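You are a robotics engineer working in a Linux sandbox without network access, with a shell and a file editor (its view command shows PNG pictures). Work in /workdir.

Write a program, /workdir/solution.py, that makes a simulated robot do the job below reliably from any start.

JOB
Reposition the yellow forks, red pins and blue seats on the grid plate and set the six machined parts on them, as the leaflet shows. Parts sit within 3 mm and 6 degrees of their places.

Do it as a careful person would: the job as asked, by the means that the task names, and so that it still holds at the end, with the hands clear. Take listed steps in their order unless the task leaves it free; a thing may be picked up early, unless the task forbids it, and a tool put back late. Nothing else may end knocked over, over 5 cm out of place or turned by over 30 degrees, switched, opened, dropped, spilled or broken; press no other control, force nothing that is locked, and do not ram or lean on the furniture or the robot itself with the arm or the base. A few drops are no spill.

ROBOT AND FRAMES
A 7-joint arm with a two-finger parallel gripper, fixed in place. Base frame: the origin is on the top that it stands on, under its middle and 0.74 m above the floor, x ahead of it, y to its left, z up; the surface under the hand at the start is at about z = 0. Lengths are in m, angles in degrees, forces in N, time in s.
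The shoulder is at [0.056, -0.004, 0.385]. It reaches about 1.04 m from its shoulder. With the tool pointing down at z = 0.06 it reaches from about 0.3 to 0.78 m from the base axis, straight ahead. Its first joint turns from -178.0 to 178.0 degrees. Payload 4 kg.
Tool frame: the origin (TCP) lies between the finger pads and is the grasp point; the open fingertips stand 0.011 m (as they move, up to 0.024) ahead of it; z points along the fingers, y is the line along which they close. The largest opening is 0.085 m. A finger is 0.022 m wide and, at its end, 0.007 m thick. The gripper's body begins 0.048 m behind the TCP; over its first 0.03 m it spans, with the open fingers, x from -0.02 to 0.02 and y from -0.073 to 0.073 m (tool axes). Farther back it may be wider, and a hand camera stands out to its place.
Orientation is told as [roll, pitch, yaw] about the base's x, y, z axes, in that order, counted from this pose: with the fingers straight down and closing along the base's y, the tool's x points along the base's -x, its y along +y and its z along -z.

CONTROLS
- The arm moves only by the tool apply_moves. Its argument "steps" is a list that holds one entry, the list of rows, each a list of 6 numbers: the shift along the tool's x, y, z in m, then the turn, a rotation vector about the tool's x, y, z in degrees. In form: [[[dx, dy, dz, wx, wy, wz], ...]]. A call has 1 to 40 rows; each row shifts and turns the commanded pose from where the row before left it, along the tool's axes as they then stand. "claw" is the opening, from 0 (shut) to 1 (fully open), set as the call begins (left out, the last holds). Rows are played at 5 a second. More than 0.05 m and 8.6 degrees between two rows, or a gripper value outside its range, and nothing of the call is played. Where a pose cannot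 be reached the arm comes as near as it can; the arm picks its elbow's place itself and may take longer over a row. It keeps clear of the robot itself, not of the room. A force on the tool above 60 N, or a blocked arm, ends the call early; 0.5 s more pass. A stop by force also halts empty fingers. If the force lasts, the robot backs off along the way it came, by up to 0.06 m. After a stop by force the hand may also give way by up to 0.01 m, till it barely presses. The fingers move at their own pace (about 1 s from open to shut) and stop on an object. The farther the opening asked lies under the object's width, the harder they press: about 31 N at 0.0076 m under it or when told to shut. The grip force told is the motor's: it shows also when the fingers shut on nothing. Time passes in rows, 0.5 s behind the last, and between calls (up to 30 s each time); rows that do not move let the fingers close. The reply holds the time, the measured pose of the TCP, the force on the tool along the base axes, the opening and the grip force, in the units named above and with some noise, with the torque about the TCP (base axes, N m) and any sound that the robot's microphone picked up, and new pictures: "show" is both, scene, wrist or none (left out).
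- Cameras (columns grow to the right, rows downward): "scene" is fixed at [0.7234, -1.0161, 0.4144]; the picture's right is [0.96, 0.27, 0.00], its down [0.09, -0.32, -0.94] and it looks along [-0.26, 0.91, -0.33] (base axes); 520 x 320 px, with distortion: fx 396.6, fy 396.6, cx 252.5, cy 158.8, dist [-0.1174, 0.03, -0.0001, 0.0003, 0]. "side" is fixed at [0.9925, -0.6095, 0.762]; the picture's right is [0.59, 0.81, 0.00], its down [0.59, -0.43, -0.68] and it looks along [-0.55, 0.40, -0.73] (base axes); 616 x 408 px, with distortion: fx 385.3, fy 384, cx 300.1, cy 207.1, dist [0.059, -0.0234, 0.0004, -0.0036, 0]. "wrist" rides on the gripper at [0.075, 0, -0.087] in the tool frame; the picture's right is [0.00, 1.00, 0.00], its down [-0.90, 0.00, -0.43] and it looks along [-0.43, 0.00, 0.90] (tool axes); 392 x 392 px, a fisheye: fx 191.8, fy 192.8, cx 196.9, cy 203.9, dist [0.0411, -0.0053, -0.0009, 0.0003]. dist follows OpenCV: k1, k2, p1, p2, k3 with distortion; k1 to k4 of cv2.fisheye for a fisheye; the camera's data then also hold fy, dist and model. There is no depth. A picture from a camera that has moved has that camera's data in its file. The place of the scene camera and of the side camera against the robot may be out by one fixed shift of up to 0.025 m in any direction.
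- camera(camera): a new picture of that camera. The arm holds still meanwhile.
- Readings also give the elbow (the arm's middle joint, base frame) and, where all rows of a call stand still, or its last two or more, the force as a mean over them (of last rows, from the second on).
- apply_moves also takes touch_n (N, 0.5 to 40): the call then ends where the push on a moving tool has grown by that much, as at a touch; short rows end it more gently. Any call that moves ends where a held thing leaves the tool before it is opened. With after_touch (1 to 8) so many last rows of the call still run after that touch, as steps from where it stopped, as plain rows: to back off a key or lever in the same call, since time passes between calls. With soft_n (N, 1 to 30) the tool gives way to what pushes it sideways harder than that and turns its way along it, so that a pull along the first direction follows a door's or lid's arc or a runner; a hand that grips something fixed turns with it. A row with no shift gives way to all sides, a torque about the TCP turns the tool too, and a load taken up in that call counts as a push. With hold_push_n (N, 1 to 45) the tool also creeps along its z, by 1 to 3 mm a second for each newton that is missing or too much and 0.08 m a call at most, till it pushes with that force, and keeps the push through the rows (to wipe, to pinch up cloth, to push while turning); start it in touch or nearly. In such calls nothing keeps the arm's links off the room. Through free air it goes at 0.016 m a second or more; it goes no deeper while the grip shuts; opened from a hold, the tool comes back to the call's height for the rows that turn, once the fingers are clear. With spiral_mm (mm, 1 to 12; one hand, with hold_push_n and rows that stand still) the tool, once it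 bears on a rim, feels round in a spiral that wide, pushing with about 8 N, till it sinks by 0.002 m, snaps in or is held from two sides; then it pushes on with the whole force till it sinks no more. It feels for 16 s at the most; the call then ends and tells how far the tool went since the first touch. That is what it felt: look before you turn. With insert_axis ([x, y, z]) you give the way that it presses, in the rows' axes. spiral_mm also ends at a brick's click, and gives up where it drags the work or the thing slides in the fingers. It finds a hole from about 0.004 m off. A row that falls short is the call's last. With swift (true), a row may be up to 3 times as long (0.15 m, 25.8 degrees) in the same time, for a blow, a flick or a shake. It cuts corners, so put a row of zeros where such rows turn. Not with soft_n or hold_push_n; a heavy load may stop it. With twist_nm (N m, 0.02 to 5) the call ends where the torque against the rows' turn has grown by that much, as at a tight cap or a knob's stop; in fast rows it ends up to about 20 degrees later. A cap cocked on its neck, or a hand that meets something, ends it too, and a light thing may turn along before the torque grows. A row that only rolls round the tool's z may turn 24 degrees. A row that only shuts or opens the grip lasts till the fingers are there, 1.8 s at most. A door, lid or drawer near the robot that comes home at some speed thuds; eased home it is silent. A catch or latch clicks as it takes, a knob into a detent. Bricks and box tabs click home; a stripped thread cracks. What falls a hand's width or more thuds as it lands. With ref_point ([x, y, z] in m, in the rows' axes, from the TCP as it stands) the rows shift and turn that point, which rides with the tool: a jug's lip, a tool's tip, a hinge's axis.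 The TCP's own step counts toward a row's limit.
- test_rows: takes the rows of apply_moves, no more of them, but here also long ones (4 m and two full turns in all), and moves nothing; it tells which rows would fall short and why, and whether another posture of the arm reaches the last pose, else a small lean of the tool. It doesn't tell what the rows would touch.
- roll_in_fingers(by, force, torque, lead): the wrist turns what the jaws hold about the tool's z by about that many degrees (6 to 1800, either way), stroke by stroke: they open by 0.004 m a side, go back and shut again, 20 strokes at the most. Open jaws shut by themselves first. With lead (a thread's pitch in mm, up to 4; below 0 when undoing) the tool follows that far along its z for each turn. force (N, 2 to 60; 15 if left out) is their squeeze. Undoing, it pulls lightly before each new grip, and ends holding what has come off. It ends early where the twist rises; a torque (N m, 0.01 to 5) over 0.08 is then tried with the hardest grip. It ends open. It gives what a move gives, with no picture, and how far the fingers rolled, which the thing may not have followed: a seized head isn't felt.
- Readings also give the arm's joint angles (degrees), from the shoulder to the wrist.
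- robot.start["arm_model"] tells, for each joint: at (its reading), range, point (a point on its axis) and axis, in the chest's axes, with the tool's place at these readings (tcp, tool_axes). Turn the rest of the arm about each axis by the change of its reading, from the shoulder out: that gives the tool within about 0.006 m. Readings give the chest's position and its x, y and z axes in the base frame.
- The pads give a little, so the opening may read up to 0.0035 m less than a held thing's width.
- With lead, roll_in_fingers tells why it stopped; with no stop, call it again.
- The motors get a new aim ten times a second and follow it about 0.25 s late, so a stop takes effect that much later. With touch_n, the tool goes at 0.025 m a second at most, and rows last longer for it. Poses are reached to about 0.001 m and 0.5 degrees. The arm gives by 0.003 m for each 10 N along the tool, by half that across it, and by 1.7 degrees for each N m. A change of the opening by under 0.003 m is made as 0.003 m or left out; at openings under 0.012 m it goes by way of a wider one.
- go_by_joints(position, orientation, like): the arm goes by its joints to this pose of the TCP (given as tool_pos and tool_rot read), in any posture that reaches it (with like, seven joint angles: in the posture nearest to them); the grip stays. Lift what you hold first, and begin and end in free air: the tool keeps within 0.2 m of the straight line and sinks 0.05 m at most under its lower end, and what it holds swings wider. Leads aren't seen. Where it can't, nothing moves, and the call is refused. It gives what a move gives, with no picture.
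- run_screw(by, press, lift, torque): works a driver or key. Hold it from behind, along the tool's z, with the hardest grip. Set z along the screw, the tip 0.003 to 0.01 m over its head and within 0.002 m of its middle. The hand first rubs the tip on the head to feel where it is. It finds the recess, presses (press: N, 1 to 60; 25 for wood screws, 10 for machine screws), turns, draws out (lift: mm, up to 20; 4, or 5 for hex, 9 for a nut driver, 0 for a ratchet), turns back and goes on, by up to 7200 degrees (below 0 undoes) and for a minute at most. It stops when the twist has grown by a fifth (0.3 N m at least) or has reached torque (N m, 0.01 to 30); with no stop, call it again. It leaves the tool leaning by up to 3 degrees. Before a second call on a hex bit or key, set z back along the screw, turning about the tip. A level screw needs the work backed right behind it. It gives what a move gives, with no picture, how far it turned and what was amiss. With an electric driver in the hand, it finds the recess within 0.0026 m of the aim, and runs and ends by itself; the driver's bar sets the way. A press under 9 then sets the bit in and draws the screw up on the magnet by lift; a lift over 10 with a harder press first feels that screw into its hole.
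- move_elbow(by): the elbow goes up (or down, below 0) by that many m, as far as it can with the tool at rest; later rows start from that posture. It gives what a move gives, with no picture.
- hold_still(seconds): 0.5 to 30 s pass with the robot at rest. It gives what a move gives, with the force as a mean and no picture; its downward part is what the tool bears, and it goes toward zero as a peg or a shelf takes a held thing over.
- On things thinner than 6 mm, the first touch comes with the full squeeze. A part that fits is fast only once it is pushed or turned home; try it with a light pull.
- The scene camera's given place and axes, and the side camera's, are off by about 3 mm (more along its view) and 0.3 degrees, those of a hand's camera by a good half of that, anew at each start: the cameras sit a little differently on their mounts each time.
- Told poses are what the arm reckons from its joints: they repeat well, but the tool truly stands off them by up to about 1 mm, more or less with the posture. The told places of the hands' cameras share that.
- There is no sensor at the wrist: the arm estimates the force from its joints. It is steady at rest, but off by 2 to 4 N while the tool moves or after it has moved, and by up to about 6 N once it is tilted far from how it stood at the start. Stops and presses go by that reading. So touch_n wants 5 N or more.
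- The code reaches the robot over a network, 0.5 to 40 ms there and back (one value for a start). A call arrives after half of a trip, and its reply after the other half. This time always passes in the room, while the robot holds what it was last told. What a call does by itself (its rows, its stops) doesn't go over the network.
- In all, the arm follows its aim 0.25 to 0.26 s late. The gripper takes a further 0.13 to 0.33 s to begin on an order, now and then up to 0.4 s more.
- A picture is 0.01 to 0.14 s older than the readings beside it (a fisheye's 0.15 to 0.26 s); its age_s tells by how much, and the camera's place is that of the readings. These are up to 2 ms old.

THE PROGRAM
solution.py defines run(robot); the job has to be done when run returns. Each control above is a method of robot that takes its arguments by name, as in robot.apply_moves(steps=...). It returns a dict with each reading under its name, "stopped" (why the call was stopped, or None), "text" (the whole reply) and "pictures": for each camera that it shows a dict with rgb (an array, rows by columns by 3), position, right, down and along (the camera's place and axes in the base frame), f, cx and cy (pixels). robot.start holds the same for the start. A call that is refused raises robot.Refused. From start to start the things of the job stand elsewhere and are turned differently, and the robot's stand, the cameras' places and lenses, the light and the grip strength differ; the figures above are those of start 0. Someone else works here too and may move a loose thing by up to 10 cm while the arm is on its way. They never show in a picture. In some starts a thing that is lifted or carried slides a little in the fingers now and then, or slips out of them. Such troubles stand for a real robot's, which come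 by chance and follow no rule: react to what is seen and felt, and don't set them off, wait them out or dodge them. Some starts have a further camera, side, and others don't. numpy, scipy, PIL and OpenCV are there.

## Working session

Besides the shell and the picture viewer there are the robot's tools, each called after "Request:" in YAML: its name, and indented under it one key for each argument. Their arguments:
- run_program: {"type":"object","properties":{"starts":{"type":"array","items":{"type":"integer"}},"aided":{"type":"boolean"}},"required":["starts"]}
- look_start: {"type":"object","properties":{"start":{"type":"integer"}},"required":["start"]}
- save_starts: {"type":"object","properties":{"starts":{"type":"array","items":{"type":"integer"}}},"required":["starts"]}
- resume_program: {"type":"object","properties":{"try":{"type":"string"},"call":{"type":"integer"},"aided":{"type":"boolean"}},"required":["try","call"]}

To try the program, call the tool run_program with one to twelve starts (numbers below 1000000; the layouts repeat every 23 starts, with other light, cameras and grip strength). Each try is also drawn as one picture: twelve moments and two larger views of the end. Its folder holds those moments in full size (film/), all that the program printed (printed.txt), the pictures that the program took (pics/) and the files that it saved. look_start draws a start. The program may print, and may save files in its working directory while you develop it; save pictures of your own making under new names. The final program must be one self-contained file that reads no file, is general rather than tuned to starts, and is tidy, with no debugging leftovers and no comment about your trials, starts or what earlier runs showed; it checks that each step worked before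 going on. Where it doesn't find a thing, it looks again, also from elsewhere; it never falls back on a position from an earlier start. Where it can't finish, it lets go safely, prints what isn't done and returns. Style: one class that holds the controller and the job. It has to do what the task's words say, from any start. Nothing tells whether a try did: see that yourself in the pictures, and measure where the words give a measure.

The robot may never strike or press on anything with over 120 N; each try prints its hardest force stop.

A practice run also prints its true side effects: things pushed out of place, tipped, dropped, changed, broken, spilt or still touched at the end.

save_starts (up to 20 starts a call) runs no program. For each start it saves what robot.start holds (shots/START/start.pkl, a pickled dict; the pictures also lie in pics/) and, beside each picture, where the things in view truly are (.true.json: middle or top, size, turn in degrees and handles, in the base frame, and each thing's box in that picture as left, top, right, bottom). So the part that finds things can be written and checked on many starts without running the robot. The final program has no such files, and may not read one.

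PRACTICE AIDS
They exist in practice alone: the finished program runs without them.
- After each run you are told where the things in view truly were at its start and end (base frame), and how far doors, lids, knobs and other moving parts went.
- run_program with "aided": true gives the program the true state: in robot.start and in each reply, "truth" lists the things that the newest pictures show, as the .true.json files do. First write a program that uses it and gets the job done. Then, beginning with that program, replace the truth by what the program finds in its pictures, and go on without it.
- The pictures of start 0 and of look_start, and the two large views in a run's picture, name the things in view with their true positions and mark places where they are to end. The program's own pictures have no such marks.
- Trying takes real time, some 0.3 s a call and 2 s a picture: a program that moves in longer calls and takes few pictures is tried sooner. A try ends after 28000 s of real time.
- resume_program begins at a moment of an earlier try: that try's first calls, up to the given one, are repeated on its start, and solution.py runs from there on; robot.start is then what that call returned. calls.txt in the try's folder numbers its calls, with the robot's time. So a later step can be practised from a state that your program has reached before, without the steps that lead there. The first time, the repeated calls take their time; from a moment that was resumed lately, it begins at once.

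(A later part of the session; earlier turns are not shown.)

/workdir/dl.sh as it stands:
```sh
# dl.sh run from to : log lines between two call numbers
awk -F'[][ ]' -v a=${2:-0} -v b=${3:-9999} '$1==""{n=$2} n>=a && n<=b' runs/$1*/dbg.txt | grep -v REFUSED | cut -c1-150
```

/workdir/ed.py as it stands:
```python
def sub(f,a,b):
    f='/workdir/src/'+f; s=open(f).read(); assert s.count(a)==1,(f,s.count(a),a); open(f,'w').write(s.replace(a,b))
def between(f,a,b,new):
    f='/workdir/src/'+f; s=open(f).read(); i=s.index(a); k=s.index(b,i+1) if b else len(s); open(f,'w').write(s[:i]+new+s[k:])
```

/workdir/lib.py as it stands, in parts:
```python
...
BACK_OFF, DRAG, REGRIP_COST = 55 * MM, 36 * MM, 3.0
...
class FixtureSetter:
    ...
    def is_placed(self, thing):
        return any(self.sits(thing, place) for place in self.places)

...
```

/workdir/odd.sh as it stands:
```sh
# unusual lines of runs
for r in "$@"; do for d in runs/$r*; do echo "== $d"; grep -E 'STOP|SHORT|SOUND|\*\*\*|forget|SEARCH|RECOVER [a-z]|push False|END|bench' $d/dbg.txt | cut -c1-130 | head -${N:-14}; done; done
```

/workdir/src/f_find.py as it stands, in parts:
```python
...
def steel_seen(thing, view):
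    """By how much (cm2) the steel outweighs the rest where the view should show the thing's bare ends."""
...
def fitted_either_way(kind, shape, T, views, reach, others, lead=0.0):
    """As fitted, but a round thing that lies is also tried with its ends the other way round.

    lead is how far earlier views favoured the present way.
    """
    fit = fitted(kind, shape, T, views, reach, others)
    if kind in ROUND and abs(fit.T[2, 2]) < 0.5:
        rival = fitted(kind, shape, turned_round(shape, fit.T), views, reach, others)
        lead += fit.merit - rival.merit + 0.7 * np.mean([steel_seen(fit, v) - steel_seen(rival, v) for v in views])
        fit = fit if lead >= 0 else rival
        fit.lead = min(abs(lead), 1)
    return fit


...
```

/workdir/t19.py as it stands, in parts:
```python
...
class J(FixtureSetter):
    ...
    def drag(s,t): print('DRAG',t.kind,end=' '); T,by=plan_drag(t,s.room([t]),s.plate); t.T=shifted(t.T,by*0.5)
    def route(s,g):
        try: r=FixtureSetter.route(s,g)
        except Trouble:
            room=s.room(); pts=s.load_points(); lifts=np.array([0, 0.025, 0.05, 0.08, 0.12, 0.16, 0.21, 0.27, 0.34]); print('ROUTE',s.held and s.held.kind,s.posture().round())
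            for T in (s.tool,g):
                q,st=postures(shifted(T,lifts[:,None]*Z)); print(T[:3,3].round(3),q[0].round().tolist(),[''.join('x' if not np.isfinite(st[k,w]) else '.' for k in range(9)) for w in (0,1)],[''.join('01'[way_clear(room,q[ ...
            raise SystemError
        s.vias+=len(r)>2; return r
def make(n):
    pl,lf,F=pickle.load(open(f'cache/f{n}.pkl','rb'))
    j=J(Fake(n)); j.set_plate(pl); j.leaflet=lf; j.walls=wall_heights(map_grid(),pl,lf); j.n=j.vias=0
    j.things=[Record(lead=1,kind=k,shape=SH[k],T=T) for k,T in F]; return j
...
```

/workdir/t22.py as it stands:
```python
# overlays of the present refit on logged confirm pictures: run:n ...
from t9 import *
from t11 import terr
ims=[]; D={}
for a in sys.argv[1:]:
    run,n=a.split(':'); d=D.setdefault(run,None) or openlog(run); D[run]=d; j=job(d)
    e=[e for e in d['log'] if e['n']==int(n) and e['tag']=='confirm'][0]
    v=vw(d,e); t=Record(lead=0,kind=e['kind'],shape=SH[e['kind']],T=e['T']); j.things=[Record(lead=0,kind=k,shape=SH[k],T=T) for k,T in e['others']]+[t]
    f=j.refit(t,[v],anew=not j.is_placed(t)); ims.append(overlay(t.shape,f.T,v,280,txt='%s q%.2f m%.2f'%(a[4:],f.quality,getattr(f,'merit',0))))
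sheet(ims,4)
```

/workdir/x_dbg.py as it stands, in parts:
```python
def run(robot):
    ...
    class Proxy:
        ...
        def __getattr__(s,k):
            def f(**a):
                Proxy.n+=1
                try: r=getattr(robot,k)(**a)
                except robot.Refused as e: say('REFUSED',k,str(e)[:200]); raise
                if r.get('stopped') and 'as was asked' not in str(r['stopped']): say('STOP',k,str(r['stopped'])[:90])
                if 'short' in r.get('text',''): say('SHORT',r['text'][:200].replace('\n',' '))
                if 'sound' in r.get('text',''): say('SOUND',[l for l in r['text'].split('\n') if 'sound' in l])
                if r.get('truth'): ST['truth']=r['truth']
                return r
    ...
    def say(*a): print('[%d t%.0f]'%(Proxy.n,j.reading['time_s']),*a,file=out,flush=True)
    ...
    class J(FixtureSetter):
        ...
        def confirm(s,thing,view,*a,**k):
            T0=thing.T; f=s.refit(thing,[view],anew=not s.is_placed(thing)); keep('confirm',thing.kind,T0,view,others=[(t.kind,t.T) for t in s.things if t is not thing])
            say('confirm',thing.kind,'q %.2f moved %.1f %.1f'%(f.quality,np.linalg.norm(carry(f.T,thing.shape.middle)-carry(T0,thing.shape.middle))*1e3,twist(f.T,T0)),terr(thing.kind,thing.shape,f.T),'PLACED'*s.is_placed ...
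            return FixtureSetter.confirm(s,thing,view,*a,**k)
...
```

```bash
cd /workdir && export OMP_NUM_THREADS=1 OPENBLAS_NUM_THREADS=1 && python3 - <<'E'
from ed import *
sub('f_find.py','''        lead += fit.merit - rival.merit + 0.7 * np.mean([steel_seen(fit, v) - steel_seen(rival, v) for v in views])
''','''        gain = fit.merit - rival.merit + 0.7 * np.mean([steel_seen(fit, v) - steel_seen(rival, v) for v in views])
        lead += gain * min(0.17 / np.linalg.norm((views[0].T - fit.T)[:3, 3]), 1)
''')
s=open('x_dbg.py').read()
s=s.replace("'PLACED'*s.is_placed(f))","'PLACED'*s.is_placed(f),'lead %.2f'%f.lead if f.lead<1 else '')")
s=s.replace("                if r.get('truth')","""                if k=='go_by_joints' and abs(np.array(r['joint angles'])-a['like']).max()>8: say('POSTURE',np.array(r['joint angles']),np.array(a['like']))
                if r.get('truth')""")
s=s.replace("say('REFUSED',k,str(e)[:200])","say('REFUSED',k,str(e)[:30],j.joints,np.array(a.get('like',0)))")
open('x_dbg.py','w').write(s)
s=open('odd.sh').read().replace("STOP|","STOP|POSTURE|DRAG|").replace("|bench","").replace("forget|SEARCH","forget"); open('odd.sh','w').write(s)
s=open('t19.py').read(); i=s.index('    def route('); k=s.index('def make('); s=s[:i]+s[k:]; open('t19.py','w').write(s)
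E
python3 build.py x_dbg.py; python3 t19.py 9 12 17
```

```text
9 picks 18 vias 0 sim 345 cpu 17
12 picks 16 vias 0 sim 348 cpu 14
17 picks 17 vias 0 sim 359 cpu 16
```

Request:
run_program:
  starts: [0,2,5,7,12,20]
  aided: true

```text
start 0: the program ran to its end; ended at 492 s after 290 calls; force stops 0; side effects: none; picture: runs/018_start0/film.png
truly, at the start (base frame, m): yellow fork middle [0.406, -0.347, 0.018], turned 158.0 degrees; yellow fork middle [0.494, -0.363, 0.018], turned 58.0 degrees; red locating pin middle [0.661, -0.216, 0.031], turned -60.0 degrees; red locating pin middle [0.381, 0.068, 0.012], turned 53.0 degrees; red locating pin middle [0.424, -0.255, 0.024], turned 0.0 degrees; red locating pin middle [0.815, -0.209, 0.024], turned 173.0 degrees; blue seat middle [0.386, 0.125, 0.018], turned 133.0 degrees; blue seat middle [0.687, -0.073, 0.018], turned 69.0 degrees; blue seat middle [0.373, -0.198, 0.019], turned 137.0 degrees; brass shaft middle [0.292, 0.181, 0.012], turned -55.0 degrees; pillow block middle [0.324, 0.038, 0.022], turned 30.0 degrees; black tie bar middle [0.173, -0.025, 0.008], turned -50.0 degrees; brass bush middle [0.755, -0.405, 0.02], turned -8.0 degrees; steel bush middle [0.701, -0.358, 0.02], turned 176.0 degrees; nylon bush middle [0.861, -0.316, 0.02], turned -75.0 degrees
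truly, at the end (base frame, m): yellow fork middle [0.552, -0.065, 0.045], turned 45.0 degrees; yellow fork middle [0.472, 0.015, 0.045], turned -135.0 degrees; red locating pin middle [0.407, -0.13, 0.031], turned 151.0 degrees; red locating pin middle [0.534, -0.173, 0.031], turned 49.0 degrees; red locating pin middle [0.364, -0.088, 0.031], turned -1.0 degrees; red locating pin middle [0.45, -0.173, 0.031], turned 85.0 degrees; blue seat middle [0.661, -0.131, 0.025], turned 51.0 degrees; blue seat middle [0.746, -0.217, 0.025], turned 146.0 degrees; blue seat middle [0.661, -0.215, 0.025], turned -82.0 degrees; brass shaft middle [0.512, -0.024, 0.066], turned 135.0 degrees; pillow block middle [0.385, -0.109, 0.058], turned -45.0 degrees; black tie bar middle [0.493, -0.174, 0.044], turned 0.0 degrees; brass bush middle [0.661, -0.131, 0.052], turned -28.0 degrees; steel bush middle [0.661, -0.215, 0.052], turned 175.0 degrees; nylon bush middle [0.746, -0.217, 0.052], turned -106.0 degrees; leaflet middle [0.785, 0.049, 0.133], turned -49.0 degrees
All is in place.

start 2: the program ran to its end; ended at 511 s after 303 calls; force stops 0; side effects: none; picture: runs/018_start2/film.png
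truly, at the start (base frame, m): yellow fork middle [0.108, 0.407, 0.018], turned 108.0 degrees; yellow fork middle [0.3, 0.191, 0.045], turned 180.0 degrees; red locating pin middle [0.448, 0.027, 0.024], turned -89.0 degrees; red locating pin middle [0.715, 0.156, 0.024], turned -82.0 degrees; red locating pin middle [0.568, 0.018, 0.024], turned -18.0 degrees; red locating pin middle [0.521, 0.42, 0.024], turned -92.0 degrees; blue seat middle [0.453, 0.326, 0.019], turned 1.0 degrees; blue seat middle [0.689, 0.012, 0.019], turned 34.0 degrees; blue seat middle [0.359, 0.313, 0.018], turned 129.0 degrees; brass shaft middle [0.794, 0.054, 0.012], turned 102.0 degrees; pillow block middle [0.821, 0.178, 0.022], turned -159.0 degrees; black tie bar middle [0.784, 0.318, 0.008], turned -44.0 degrees; brass bush middle [0.054, 0.376, 0.02], turned -37.0 degrees; steel bush middle [0.202, 0.176, 0.02], turned -148.0 degrees; nylon bush middle [0.203, 0.093, 0.02], turned -161.0 degrees; leaflet middle [0.537, -0.129, 0.133], turned -177.0 degrees
truly, at the end (base frame, m): yellow fork middle [0.626, 0.105, 0.045], turned 90.0 degrees; yellow fork middle [0.514, 0.105, 0.045], turned -90.0 degrees; red locating pin middle [0.63, 0.255, 0.031], turned 3.0 degrees; red locating pin middle [0.571, 0.255, 0.031], turned 52.0 degrees; red locating pin middle [0.51, 0.255, 0.031], turned -91.0 degrees; red locating pin middle [0.45, 0.195, 0.031], turned -66.0 degrees; blue seat middle [0.33, 0.135, 0.025], turned 33.0 degrees; blue seat middle [0.39, 0.075, 0.025], turned 18.0 degrees; blue seat middle [0.27, 0.075, 0.025], turned -160.0 degrees; brass shaft middle [0.569, 0.105, 0.066], turned 0.0 degrees; pillow block middle [0.601, 0.256, 0.058], turned 180.0 degrees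; black tie bar middle [0.481, 0.225, 0.044], turned -135.0 degrees; brass bush middle [0.391, 0.075, 0.052], turned 39.0 degrees; steel bush middle [0.33, 0.135, 0.052], turned -86.0 degrees; nylon bush middle [0.27, 0.076, 0.052], turned -58.0 degrees; leaflet middle [0.537, -0.129, 0.133], turned -177.0 degrees
All is in place.

start 5: the program ran to its end; ended at 636 s after 341 calls; force stops 0; side effects: none; picture: runs/018_start5/film.png
truly, at the start (base frame, m): yellow fork middle [0.823, 0.212, 0.018], turned -77.0 degrees; yellow fork middle [0.714, 0.136, 0.028], turned 19.0 degrees; red locating pin middle [0.263, 0.513, 0.024], turned -46.0 degrees; red locating pin middle [0.225, 0.171, 0.012], turned -90.0 degrees; red locating pin middle [0.378, 0.104, 0.012], turned 0.0 degrees; red locating pin middle [0.264, 0.225, 0.024], turned 42.0 degrees; blue seat middle [0.606, 0.432, 0.018], turned 33.0 degrees; blue seat middle [0.366, 0.051, 0.018], turned 54.0 degrees; blue seat middle [0.462, 0.449, 0.019], turned -2.0 degrees; brass shaft middle [0.075, 0.261, 0.012], turned 1.0 degrees; pillow block middle [0.187, 0.533, 0.022], turned -71.0 degrees; black tie bar middle [0.262, 0.003, 0.008], turned 143.0 degrees; brass bush middle [0.515, 0.146, 0.02], turned -161.0 degrees; steel bush middle [0.826, 0.33, 0.02], turned 16.0 degrees; nylon bush middle [0.855, 0.128, 0.02], turned 168.0 degrees; leaflet middle [0.519, 0.6, 0.133], turned -4.0 degrees
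truly, at the end (base frame, m): yellow fork middle [0.324, 0.345, 0.045], turned -90.0 degrees; yellow fork middle [0.436, 0.345, 0.045], turned 90.0 degrees; red locating pin middle [0.5, 0.256, 0.031], turned -75.0 degrees; red locating pin middle [0.38, 0.196, 0.031], turned -153.0 degrees; red locating pin middle [0.32, 0.195, 0.031], turned -139.0 degrees; red locating pin middle [0.44, 0.196, 0.031], turned 29.0 degrees; blue seat middle [0.68, 0.375, 0.025], turned -56.0 degrees; blue seat middle [0.559, 0.375, 0.025], turned 27.0 degrees; blue seat middle [0.62, 0.315, 0.025], turned -170.0 degrees; brass shaft middle [0.379, 0.345, 0.066], turned -180.0 degrees; pillow block middle [0.35, 0.196, 0.058], turned 0.0 degrees; black tie bar middle [0.47, 0.226, 0.044], turned -135.0 degrees; brass bush middle [0.559, 0.375, 0.052], turned 89.0 degrees; steel bush middle [0.621, 0.315, 0.052], turned -29.0 degrees; nylon bush middle [0.68, 0.376, 0.052], turned -178.0 degrees; leaflet middle [0.519, 0.6, 0.133], turned -4.0 degrees
All is in place.

start 7: the program ran to its end; ended at 667 s after 349 calls; force stops 0; side effects: none; picture: runs/018_start7/film.png
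truly, at the start (base frame, m): yellow fork middle [0.364, 0.214, 0.018], turned 176.0 degrees; yellow fork middle [0.431, 0.065, 0.045], turned -135.0 degrees; red locating pin middle [0.662, 0.053, 0.024], turned -62.0 degrees; red locating pin middle [0.628, 0.451, 0.024], turned 179.0 degrees; red locating pin middle [0.475, 0.275, 0.024], turned 11.0 degrees; red locating pin middle [0.349, 0.146, 0.012], turned -33.0 degrees; blue seat middle [0.825, 0.191, 0.019], turned 47.0 degrees; blue seat middle [0.561, 0.374, 0.018], turned 67.0 degrees; blue seat middle [0.258, 0.163, 0.018], turned -52.0 degrees; brass shaft middle [0.826, 0.402, 0.012], turned 151.0 degrees; pillow block middle [0.457, 0.378, 0.022], turned -54.0 degrees; black tie bar middle [0.548, 0.49, 0.008], turned 174.0 degrees; brass bush middle [0.325, -0.053, 0.02], turned -131.0 degrees; steel bush middle [0.317, 0.038, 0.02], turned -129.0 degrees; nylon bush middle [0.226, -0.02, 0.02], turned -108.0 degrees
truly, at the end (base frame, m): yellow fork middle [0.643, 0.155, 0.045], turned -45.0 degrees; yellow fork middle [0.722, 0.234, 0.045], turned 135.0 degrees; red locating pin middle [0.618, 0.344, 0.031], turned -167.0 degrees; red locating pin middle [0.576, 0.301, 0.031], turned -31.0 degrees; red locating pin middle [0.534, 0.258, 0.031], turned 115.0 degrees; red locating pin middle [0.534, 0.173, 0.031], turned 162.0 degrees; blue seat middle [0.491, -0.039, 0.025], turned -57.0 degrees; blue seat middle [0.491, 0.046, 0.025], turned -82.0 degrees; blue seat middle [0.576, 0.046, 0.025], turned 162.0 degrees; brass shaft middle [0.681, 0.193, 0.066], turned 45.0 degrees; pillow block middle [0.597, 0.322, 0.058], turned 45.0 degrees; black tie bar middle [0.534, 0.216, 0.044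], turned -90.0 degrees; brass bush middle [0.575, 0.046, 0.052], turned 123.0 degrees; steel bush middle [0.491, 0.045, 0.052], turned 129.0 degrees; nylon bush middle [0.491, -0.039, 0.052], turned 119.0 degrees; leaflet middle [0.734, -0.076, 0.133], turned -136.0 degrees
Trying again: the grip on the pin failed.
All is in place.

start 12: the program ran to its end; ended at 522 s after 220 calls; force stops 0; side effects: none; picture: runs/018_start12/film.png
truly, at the start (base frame, m): yellow fork middle [0.19, 0.399, 0.018], turned 74.0 degrees; yellow fork middle [0.25, 0.241, 0.045], turned 180.0 degrees; red locating pin middle [0.332, 0.057, 0.024], turned 77.0 degrees; red locating pin middle [0.449, 0.046, 0.012], turned 5.0 degrees; red locating pin middle [0.472, 0.403, 0.012], turned 6.0 degrees; red locating pin middle [0.168, 0.317, 0.024], turned -26.0 degrees; blue seat middle [0.383, 0.367, 0.018], turned 126.0 degrees; blue seat middle [0.778, 0.379, 0.018], turned 88.0 degrees; blue seat middle [0.266, 0.047, 0.019], turned 3.0 degrees; brass shaft middle [0.66, 0.411, 0.012], turned 38.0 degrees; pillow block middle [0.522, 0.472, 0.022], turned -111.0 degrees; black tie bar middle [0.692, 0.163, 0.008], turned 141.0 degrees; brass bush middle [0.258, 0.509, 0.02], turned 74.0 degrees; steel bush middle [0.314, 0.373, 0.02], turned 140.0 degrees; nylon bush middle [0.124, 0.423, 0.02], turned -112.0 degrees; leaflet middle [0.366, -0.076, 0.133], turned 178.0 degrees
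truly, at the end (base frame, m): yellow fork middle [0.464, 0.155, 0.045], turned -90.0 degrees; yellow fork middle [0.576, 0.154, 0.045], turned 90.0 degrees; red locating pin middle [0.332, 0.057, 0.024], turned 77.0 degrees; red locating pin middle [-0.152, 0.463, 0.012], turned 135.0 degrees; red locating pin middle [0.58, 0.305, 0.031], turned -79.0 degrees; red locating pin middle [0.168, 0.317, 0.024], turned -26.0 degrees; blue seat middle [0.383, 0.367, 0.018], turned 126.0 degrees; blue seat middle [0.778, 0.379, 0.018], turned 88.0 degrees; blue seat middle [0.266, 0.047, 0.019], turned 3.0 degrees; brass shaft middle [0.66, 0.411, 0.012], turned 38.0 degrees; pillow block middle [0.522, 0.472, 0.022], turned -111.0 degrees; black tie bar middle [0.692, 0.163, 0.008], turned 141.0 degrees; brass bush middle [0.258, 0.509, 0.02], turned 74.0 degrees; steel bush middle [0.314, 0.373, 0.02], turned 140.0 degrees; nylon bush middle [0.124, 0.423, 0.02], turned -112.0 degrees
Trying again: no clear way for the arm.
Trying again: no clear way for the arm.
Trying again: no clear way for the arm.
Trying again: the pin did not go onto its place.
Stopping: the pin would not go on.
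Not done: pin at B1, pin at C1, pin at D2, seat at E4, seat at F3, seat at G4, pillow block at A1-B1, tie bar at C1-D2, shaft at A3-C4, brass bush at E4, steel bush at F3, nylon bush at G4

start 20: the program ran to its end; ended at 694 s after 353 calls; force stops 0; side effects: none; picture: runs/018_start20/film.png
truly, at the start (base frame, m): yellow fork middle [0.448, 0.479, 0.018], turned -37.0 degrees; yellow fork middle [0.074, 0.362, 0.018], turned 13.0 degrees; red locating pin middle [0.602, 0.057, 0.024], turned -172.0 degrees; red locating pin middle [0.604, 0.414, 0.024], turned -174.0 degrees; red locating pin middle [0.528, 0.04, 0.012], turned -4.0 degrees; red locating pin middle [0.224, 0.365, 0.024], turned -99.0 degrees; blue seat middle [0.745, 0.259, 0.018], turned 74.0 degrees; blue seat middle [0.282, 0.363, 0.018], turned -176.0 degrees; blue seat middle [0.602, 0.386, 0.019], turned -177.0 degrees; brass shaft middle [0.698, 0.117, 0.012], turned -118.0 degrees; pillow block middle [0.853, 0.173, 0.022], turned -17.0 degrees; black tie bar middle [0.779, 0.339, 0.008], turned 12.0 degrees; brass bush middle [0.507, 0.391, 0.02], turned -5.0 degrees; steel bush middle [0.164, 0.088, 0.02], turned 144.0 degrees; nylon bush middle [0.304, 0.046, 0.02], turned 148.0 degrees
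truly, at the end (base frame, m): yellow fork middle [0.514, 0.155, 0.045], turned -90.0 degrees; yellow fork middle [0.626, 0.155, 0.045], turned 90.0 degrees; red locating pin middle [0.631, 0.305, 0.031], turned -82.0 degrees; red locating pin middle [0.57, 0.305, 0.031], turned -83.0 degrees; red locating pin middle [0.45, 0.245, 0.031], turned 40.0 degrees; red locating pin middle [0.51, 0.305, 0.031], turned -68.0 degrees; blue seat middle [0.33, 0.185, 0.025], turned -119.0 degrees; blue seat middle [0.39, 0.125, 0.025], turned 111.0 degrees; blue seat middle [0.603, 0.376, 0.016], turned -163.0 degrees; brass shaft middle [0.698, 0.117, 0.012], turned -118.0 degrees; pillow block middle [0.853, 0.173, 0.022], turned -17.0 degrees; black tie bar middle [0.779, 0.339, 0.008], turned 12.0 degrees; brass bush middle [0.507, 0.391, 0.02], turned -5.0 degrees; steel bush middle [0.164, 0.088, 0.02], turned 144.0 degrees; nylon bush middle [0.304, 0.046, 0.02], turned 148.0 degrees; leaflet middle [0.58, -0.087, 0.133], turned 177.0 degrees
Trying again: the seat slipped.
Stopping: the seat would not go on.
Not done: seat at G4, pillow block at A1-B1, tie bar at C1-D2, shaft at A3-C4, brass bush at E4, steel bush at F3, nylon bush at G4
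```

```bash
cd /workdir; sh odd.sh 018_start0 018_start2 018_start5 018_start7; grep -c REFUSED runs/018*/dbg.txt; echo; sh dl.sh 018_start12 55 220 | cut -c1-125 | head -70
```

```text
== runs/018_start0
*** All is in place.
[290 t492] END real 648 cpu 60
== runs/018_start2
[164 t286] POSTURE [ 68.   44.9  -8.1 117.9 -33.2  -2.1  28.1] [ 68.9  44.7  -7.1 117.6 -25.3  -1.3  20. ]
[210 t362] STOP apply_moves stopped in row 5: it sank and bears again, or is held from two sides; the commanded pose i
*** All is in place.
[303 t511] END real 688 cpu 62
== runs/018_start20
[159 t291] STOP apply_moves stopped in row 2: the held thing left the tool; the commanded pose is now the measured one
*** Trying again: the seat slipped.
[159 t292] RECOVER seat 0.0032
[160 t293] forget seat [601.2 369.7  18.9]
[161 t293] STOP apply_moves stopped in row 1: the held thing left the tool; the commanded pose is now the measured one
[196 t356] forget seat [601.3 383.   -0.3]
[230 t424] forget seat [603.4 378.9  -0.3]
[236 t434] forget seat [416.3 176.8  19.7]
[249 t464] forget seat [598.1 369.7  -0.3]
[256 t480] forget seat [602.7 381.3  -0.3]
[287 t551] forget seat [616.1 360.6  18.9]
[291 t561] forget seat [604.7 380.8  -0.3]
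[297 t573] forget seat [602.5 381.7  -0.3]
[328 t642] forget seat [615.8 359.6  18.9]
== runs/018_start5
[223 t406] STOP apply_moves stopped in row 5: it sank and bears again, or is held from two sides; the commanded pose i
[268 t504] forget shaft [ 35.4 269.9  12. ]
*** All is in place.
[341 t636] END real 875 cpu 81
== runs/018_start7
[10 t18] POSTURE [ 45.5  48.2   0.5  69.4 -70.5  -1.6  89.4] [ 44.1  48.2  -2.6  69.2 -79.   -3.4  99.5]
*** Trying again: the grip on the pin failed.
[115 t234] STOP apply_moves stopped in row 5: it sank and bears again, or is held from two sides; the commanded pose i
[119 t241] forget pin [352.4 158.4  11.8]
[129 t261] DRAG pin [352.8 158.3  11.8]
[135 t280] forget pin [352.8 158.3  11.8]
*** All is in place.
[349 t667] END real 908 cpu 95
runs/018_start0/dbg.txt:2
runs/018_start12/dbg.txt:0
runs/018_start2/dbg.txt:7
runs/018_start20/dbg.txt:1
runs/018_start5/dbg.txt:4
runs/018_start7/dbg.txt:2

[60 t128] grasp q 0.54/0.53 w 23.7 [-0.   0.6 -0. ] [ 0. -0.  0.] err [-0.5 -0.6 -0.5] tilt 0/0
[62 t132] push True 3.1s [-0.2 -0.2 -0.4] F [0.4 0.7 7.3]
[66 t135] confirm pin q 0.63 moved 1.3 0.4 err [ 0.5 -0.7 -0.7] tilt 0/0 PLACED 
[70 t142] confirm pin q 0.58 moved 6.0 179.8 err [-0.1 -1.8 -0.2] tilt 90/90  lead 0.53
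[72 t149] confirm pin q 0.57 moved 1.4 2.3 err [ 1.1 -1.  -0.2] tilt 90/90  lead 0.80
[72 t149] PICK pin [448.9  68.3  11.8] tilt 0 w 24 open 33 legs 2 -> bench tilt 0
*** Trying again: no clear way for the arm.
[80 t160] RECOVER pin 0.0233
[93 t181] confirm pin q 0.59 moved 0.1 3.2 err [-0.1 -0.1 -0.2] tilt 90/90  
*** Trying again: no clear way for the arm.
*** Trying again: no clear way for the arm.
[98 t197] confirm pin q 0.52 moved 1.1 1.7 err [ 0.5 -1.  -0.2] tilt 90/90  
[101 t210] confirm pin q 0.51 moved 1.0 2.6 err [-0.3 -0.4 -0.2] tilt 90/90  
[105 t218] confirm pin q 0.55 moved 0.4 2.4 err [-0.1 -0.7 -0.2] tilt 90/90  
[109 t228] confirm pin q 0.55 moved 1.0 2.6 err [-0.2  0.2 -0.2] tilt 90/90  
[113 t236] confirm pin q 0.51 moved 1.6 6.3 err [-0.6 -1.3 -0.2] tilt 90/90  
[117 t245] confirm pin q 0.58 moved 1.2 5.6 err [ 0.2 -0.4 -0.2] tilt 90/90  
[122 t255] confirm pin q 0.46 moved 0.8 3.7 err [ 0.4 -1.1 -0.2] tilt 90/90  
[126 t264] confirm pin q 0.51 moved 1.4 3.6 err [-0.2  0.1 -0.2] tilt 90/90  
[131 t277] confirm pin q 0.49 moved 1.7 4.6 err [ 0.5 -1.4 -0.2] tilt 90/90  
[134 t290] confirm pin q 0.53 moved 1.5 2.8 err [ 0.2  0.1 -0.2] tilt 90/90  
[136 t294] confirm pin q 0.55 moved 0.4 2.2 err [-0.2 -0.  -0.2] tilt 90/90  
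[141 t307] confirm pin q 0.53 moved 1.2 5.5 err [ 0.4 -1.1 -0.2] tilt 90/90  
[144 t320] confirm pin q 0.49 moved 1.3 5.9 err [ 0.4  0.3 -0.2] tilt 90/90  
[149 t333] confirm pin q 0.45 moved 1.8 2.3 err [ 1.  -1.5 -0.2] tilt 90/90  
[152 t346] confirm pin q 0.52 moved 1.8 1.6 err [ 0.1  0.1 -0.2] tilt 90/90  
[157 t361] confirm pin q 0.46 moved 1.2 2.3 err [ 0.4 -1.  -0.2] tilt 90/90  
[160 t374] confirm pin q 0.53 moved 1.1 2.7 err [-0.1 -0.  -0.2] tilt 90/90  
[165 t387] confirm pin q 0.52 moved 1.1 4.3 err [ 0.2 -1.1 -0.2] tilt 90/90  
[168 t400] confirm pin q 0.59 moved 1.4 3.7 err [-0.   0.3 -0.2] tilt 90/90  
[172 t409] confirm pin q 0.49 moved 1.0 4.8 err [ 0.4 -0.7 -0.2] tilt 90/90  
[176 t418] confirm pin q 0.54 moved 0.8 5.1 err [-0.  -0.  -0.2] tilt 90/90  
[181 t431] confirm pin q 0.48 moved 1.7 1.6 err [ 1.3 -1.1 -0.2] tilt 90/90  
[184 t444] confirm pin q 0.52 moved 1.7 0.5 err [-0.1 -0.1 -0.2] tilt 90/90  
[188 t452] confirm pin q 0.52 moved 1.3 3.8 err [ 0.6 -1.2 -0.2] tilt 90/90  
[192 t461] confirm pin q 0.52 moved 1.6 5.3 err [-0.3  0.1 -0.2] tilt 90/90  
[197 t475] confirm pin q 0.51 moved 1.4 5.6 err [ 0.3 -1.2 -0.2] tilt 90/90  
[200 t488] confirm pin q 0.56 moved 1.6 3.1 err [ 0.3  0.4 -0.2] tilt 90/90  
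[200 t488] PICK pin [-147.3  485.8   11.8] tilt 0 w 24 open 33 legs 2 -> bench tilt 0
[206 t500] grasp q 0.45/0.65 w 23.3 [-3.1 -0.2  3.9] [-0.  19.6 -0.2] err [ 2.2  2.2 -3.8] tilt 109/90
*** Trying again: the pin did not go onto its place.
[206 t500] RECOVER pin 0.0233
[215 t514] confirm pin q 0.49 moved 3.5 0.8 err [ 0.2 -0.1 -0.1] tilt 110/90  
[217 t518] confirm pin q 0.44 moved 0.7 91.6 err [ 0.9 -0.1 -0.2] tilt 90/90  lead 0.55
[217 t518] forget pin [-167.4  447.5   19.9]
[217 t518] SEARCH ['pin']
[219 t520] searched; missing []
*** Stopping: the pin would not go on.
*** Not done: pin at B1, pin at C1, pin at D2, seat at E4, seat at F3, seat at G4, pillow block at A1-B1, tie bar at C1-D2, s
[220 t522] END real 620 cpu 76
```

```bash
cd /workdir && sh dl.sh 018_start20 0 999 | awk '/PICK seat/{c++} c>=3' | cut -c1-125 | head -32
```

```text
[182 t331] PICK seat [744.4 260.9  -0.3] tilt 15 w 38 open 47 legs 1 -> ['F3'] tilt 15
[188 t344] grasp q 0.68/0.67 w 37.4 [-0.7  0.4  0.2] [ 0.1  0.1 -0. ] err [-0.3 -0.8  0.2] tilt 0/0
[190 t347] push True 3.2s [-0.3  0.4 -0.3] F [-1.  -0.6  8. ]
[194 t351] confirm seat q 0.80 moved 1.0 0.1 err [0.3 0.2 0.1] tilt 0/0 PLACED 
[196 t356] confirm seat q 0.28 moved 3.6 1.1 err [-1.3  3.5  1.5] tilt 0/43  
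[196 t356] forget seat [601.3 383.   -0.3]
[196 t356] SEARCH ['seat']
[228 t415] searched; missing []
[230 t424] confirm seat q 0.31 moved 2.7 0.2 err [3.  3.6 1.5] tilt 0/43  
[230 t424] forget seat [603.4 378.9  -0.3]
[230 t424] SEARCH ['seat']
[234 t430] searched; missing []
[236 t434] confirm seat q 0.03 moved 5.2 0.0 err [21.9 54.6 12.6] tilt 0/0  
[236 t434] forget seat [416.3 176.8  19.7]
[236 t434] SEARCH ['seat']
[247 t458] searched; missing []
[249 t464] confirm seat q 0.20 moved 5.9 1.2 err [ 0.4 -8.8  1.6] tilt 0/43  
[249 t464] forget seat [598.1 369.7  -0.3]
[249 t464] SEARCH ['seat']
[254 t475] searched; missing []
[256 t480] confirm seat q 0.19 moved 6.0 0.0 err [-3.  10.7  1.6] tilt 0/43  
[256 t480] forget seat [602.7 381.3  -0.3]
[256 t480] SEARCH ['seat']
[285 t543] searched; missing []
[287 t551] confirm seat q 0.36 moved 6.2 156.1 err [-1.2  3.6  1.6] tilt 0/43  
[287 t551] forget seat [616.1 360.6  18.9]
[287 t551] SEARCH ['seat']
[289 t556] searched; missing []
[291 t561] confirm seat q 0.35 moved 6.6 2.5 err [-2.3 10.   1.6] tilt 0/43  
[291 t561] forget seat [604.7 380.8  -0.3]
[291 t561] SEARCH ['seat']
[295 t567] searched; missing []
```

```bash
cd /workdir && wc -l src/*.py && ls
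```

```text
    89 src/a_head.py
   134 src/b_shapes.py
    61 src/c_cam.py
   123 src/d_plate.py
   156 src/e_fit.py
   260 src/f_find.py
   181 src/g_arm.py
   266 src/h_plan.py
   352 src/k_ctl.py
   328 src/l_job.py
  1950 total
base_ex.py
build.py
cache
cal.py
cal006.npy
dims.py
dl.sh
ed.py
fake.py
kin0.py
lg.py
lib.py
m2.py
m3.py
m4.py
m5.py
mont.py
o1
o2
odd.sh
ov.py
pics
plates.pkl
runs
shots
solution.py
src
start0
sumup.py
sv.py
t1.py
t10.py
t11.py
t12.py
t13.py
t14.py
t15.py
t16.py
t17.py
t18.py
t19.py
t2.py
t20.py
t21.py
t22.py
t23.py
t24.py
t25.py
t26.py
t27.py
t28.py
t3.out
t3.py
t4.py
t5.py
t6.py
t7.py
t8.py
t9.py
truth.py
v
vx.py
x_dbg.py
x_exp.py
x_survey.py
```

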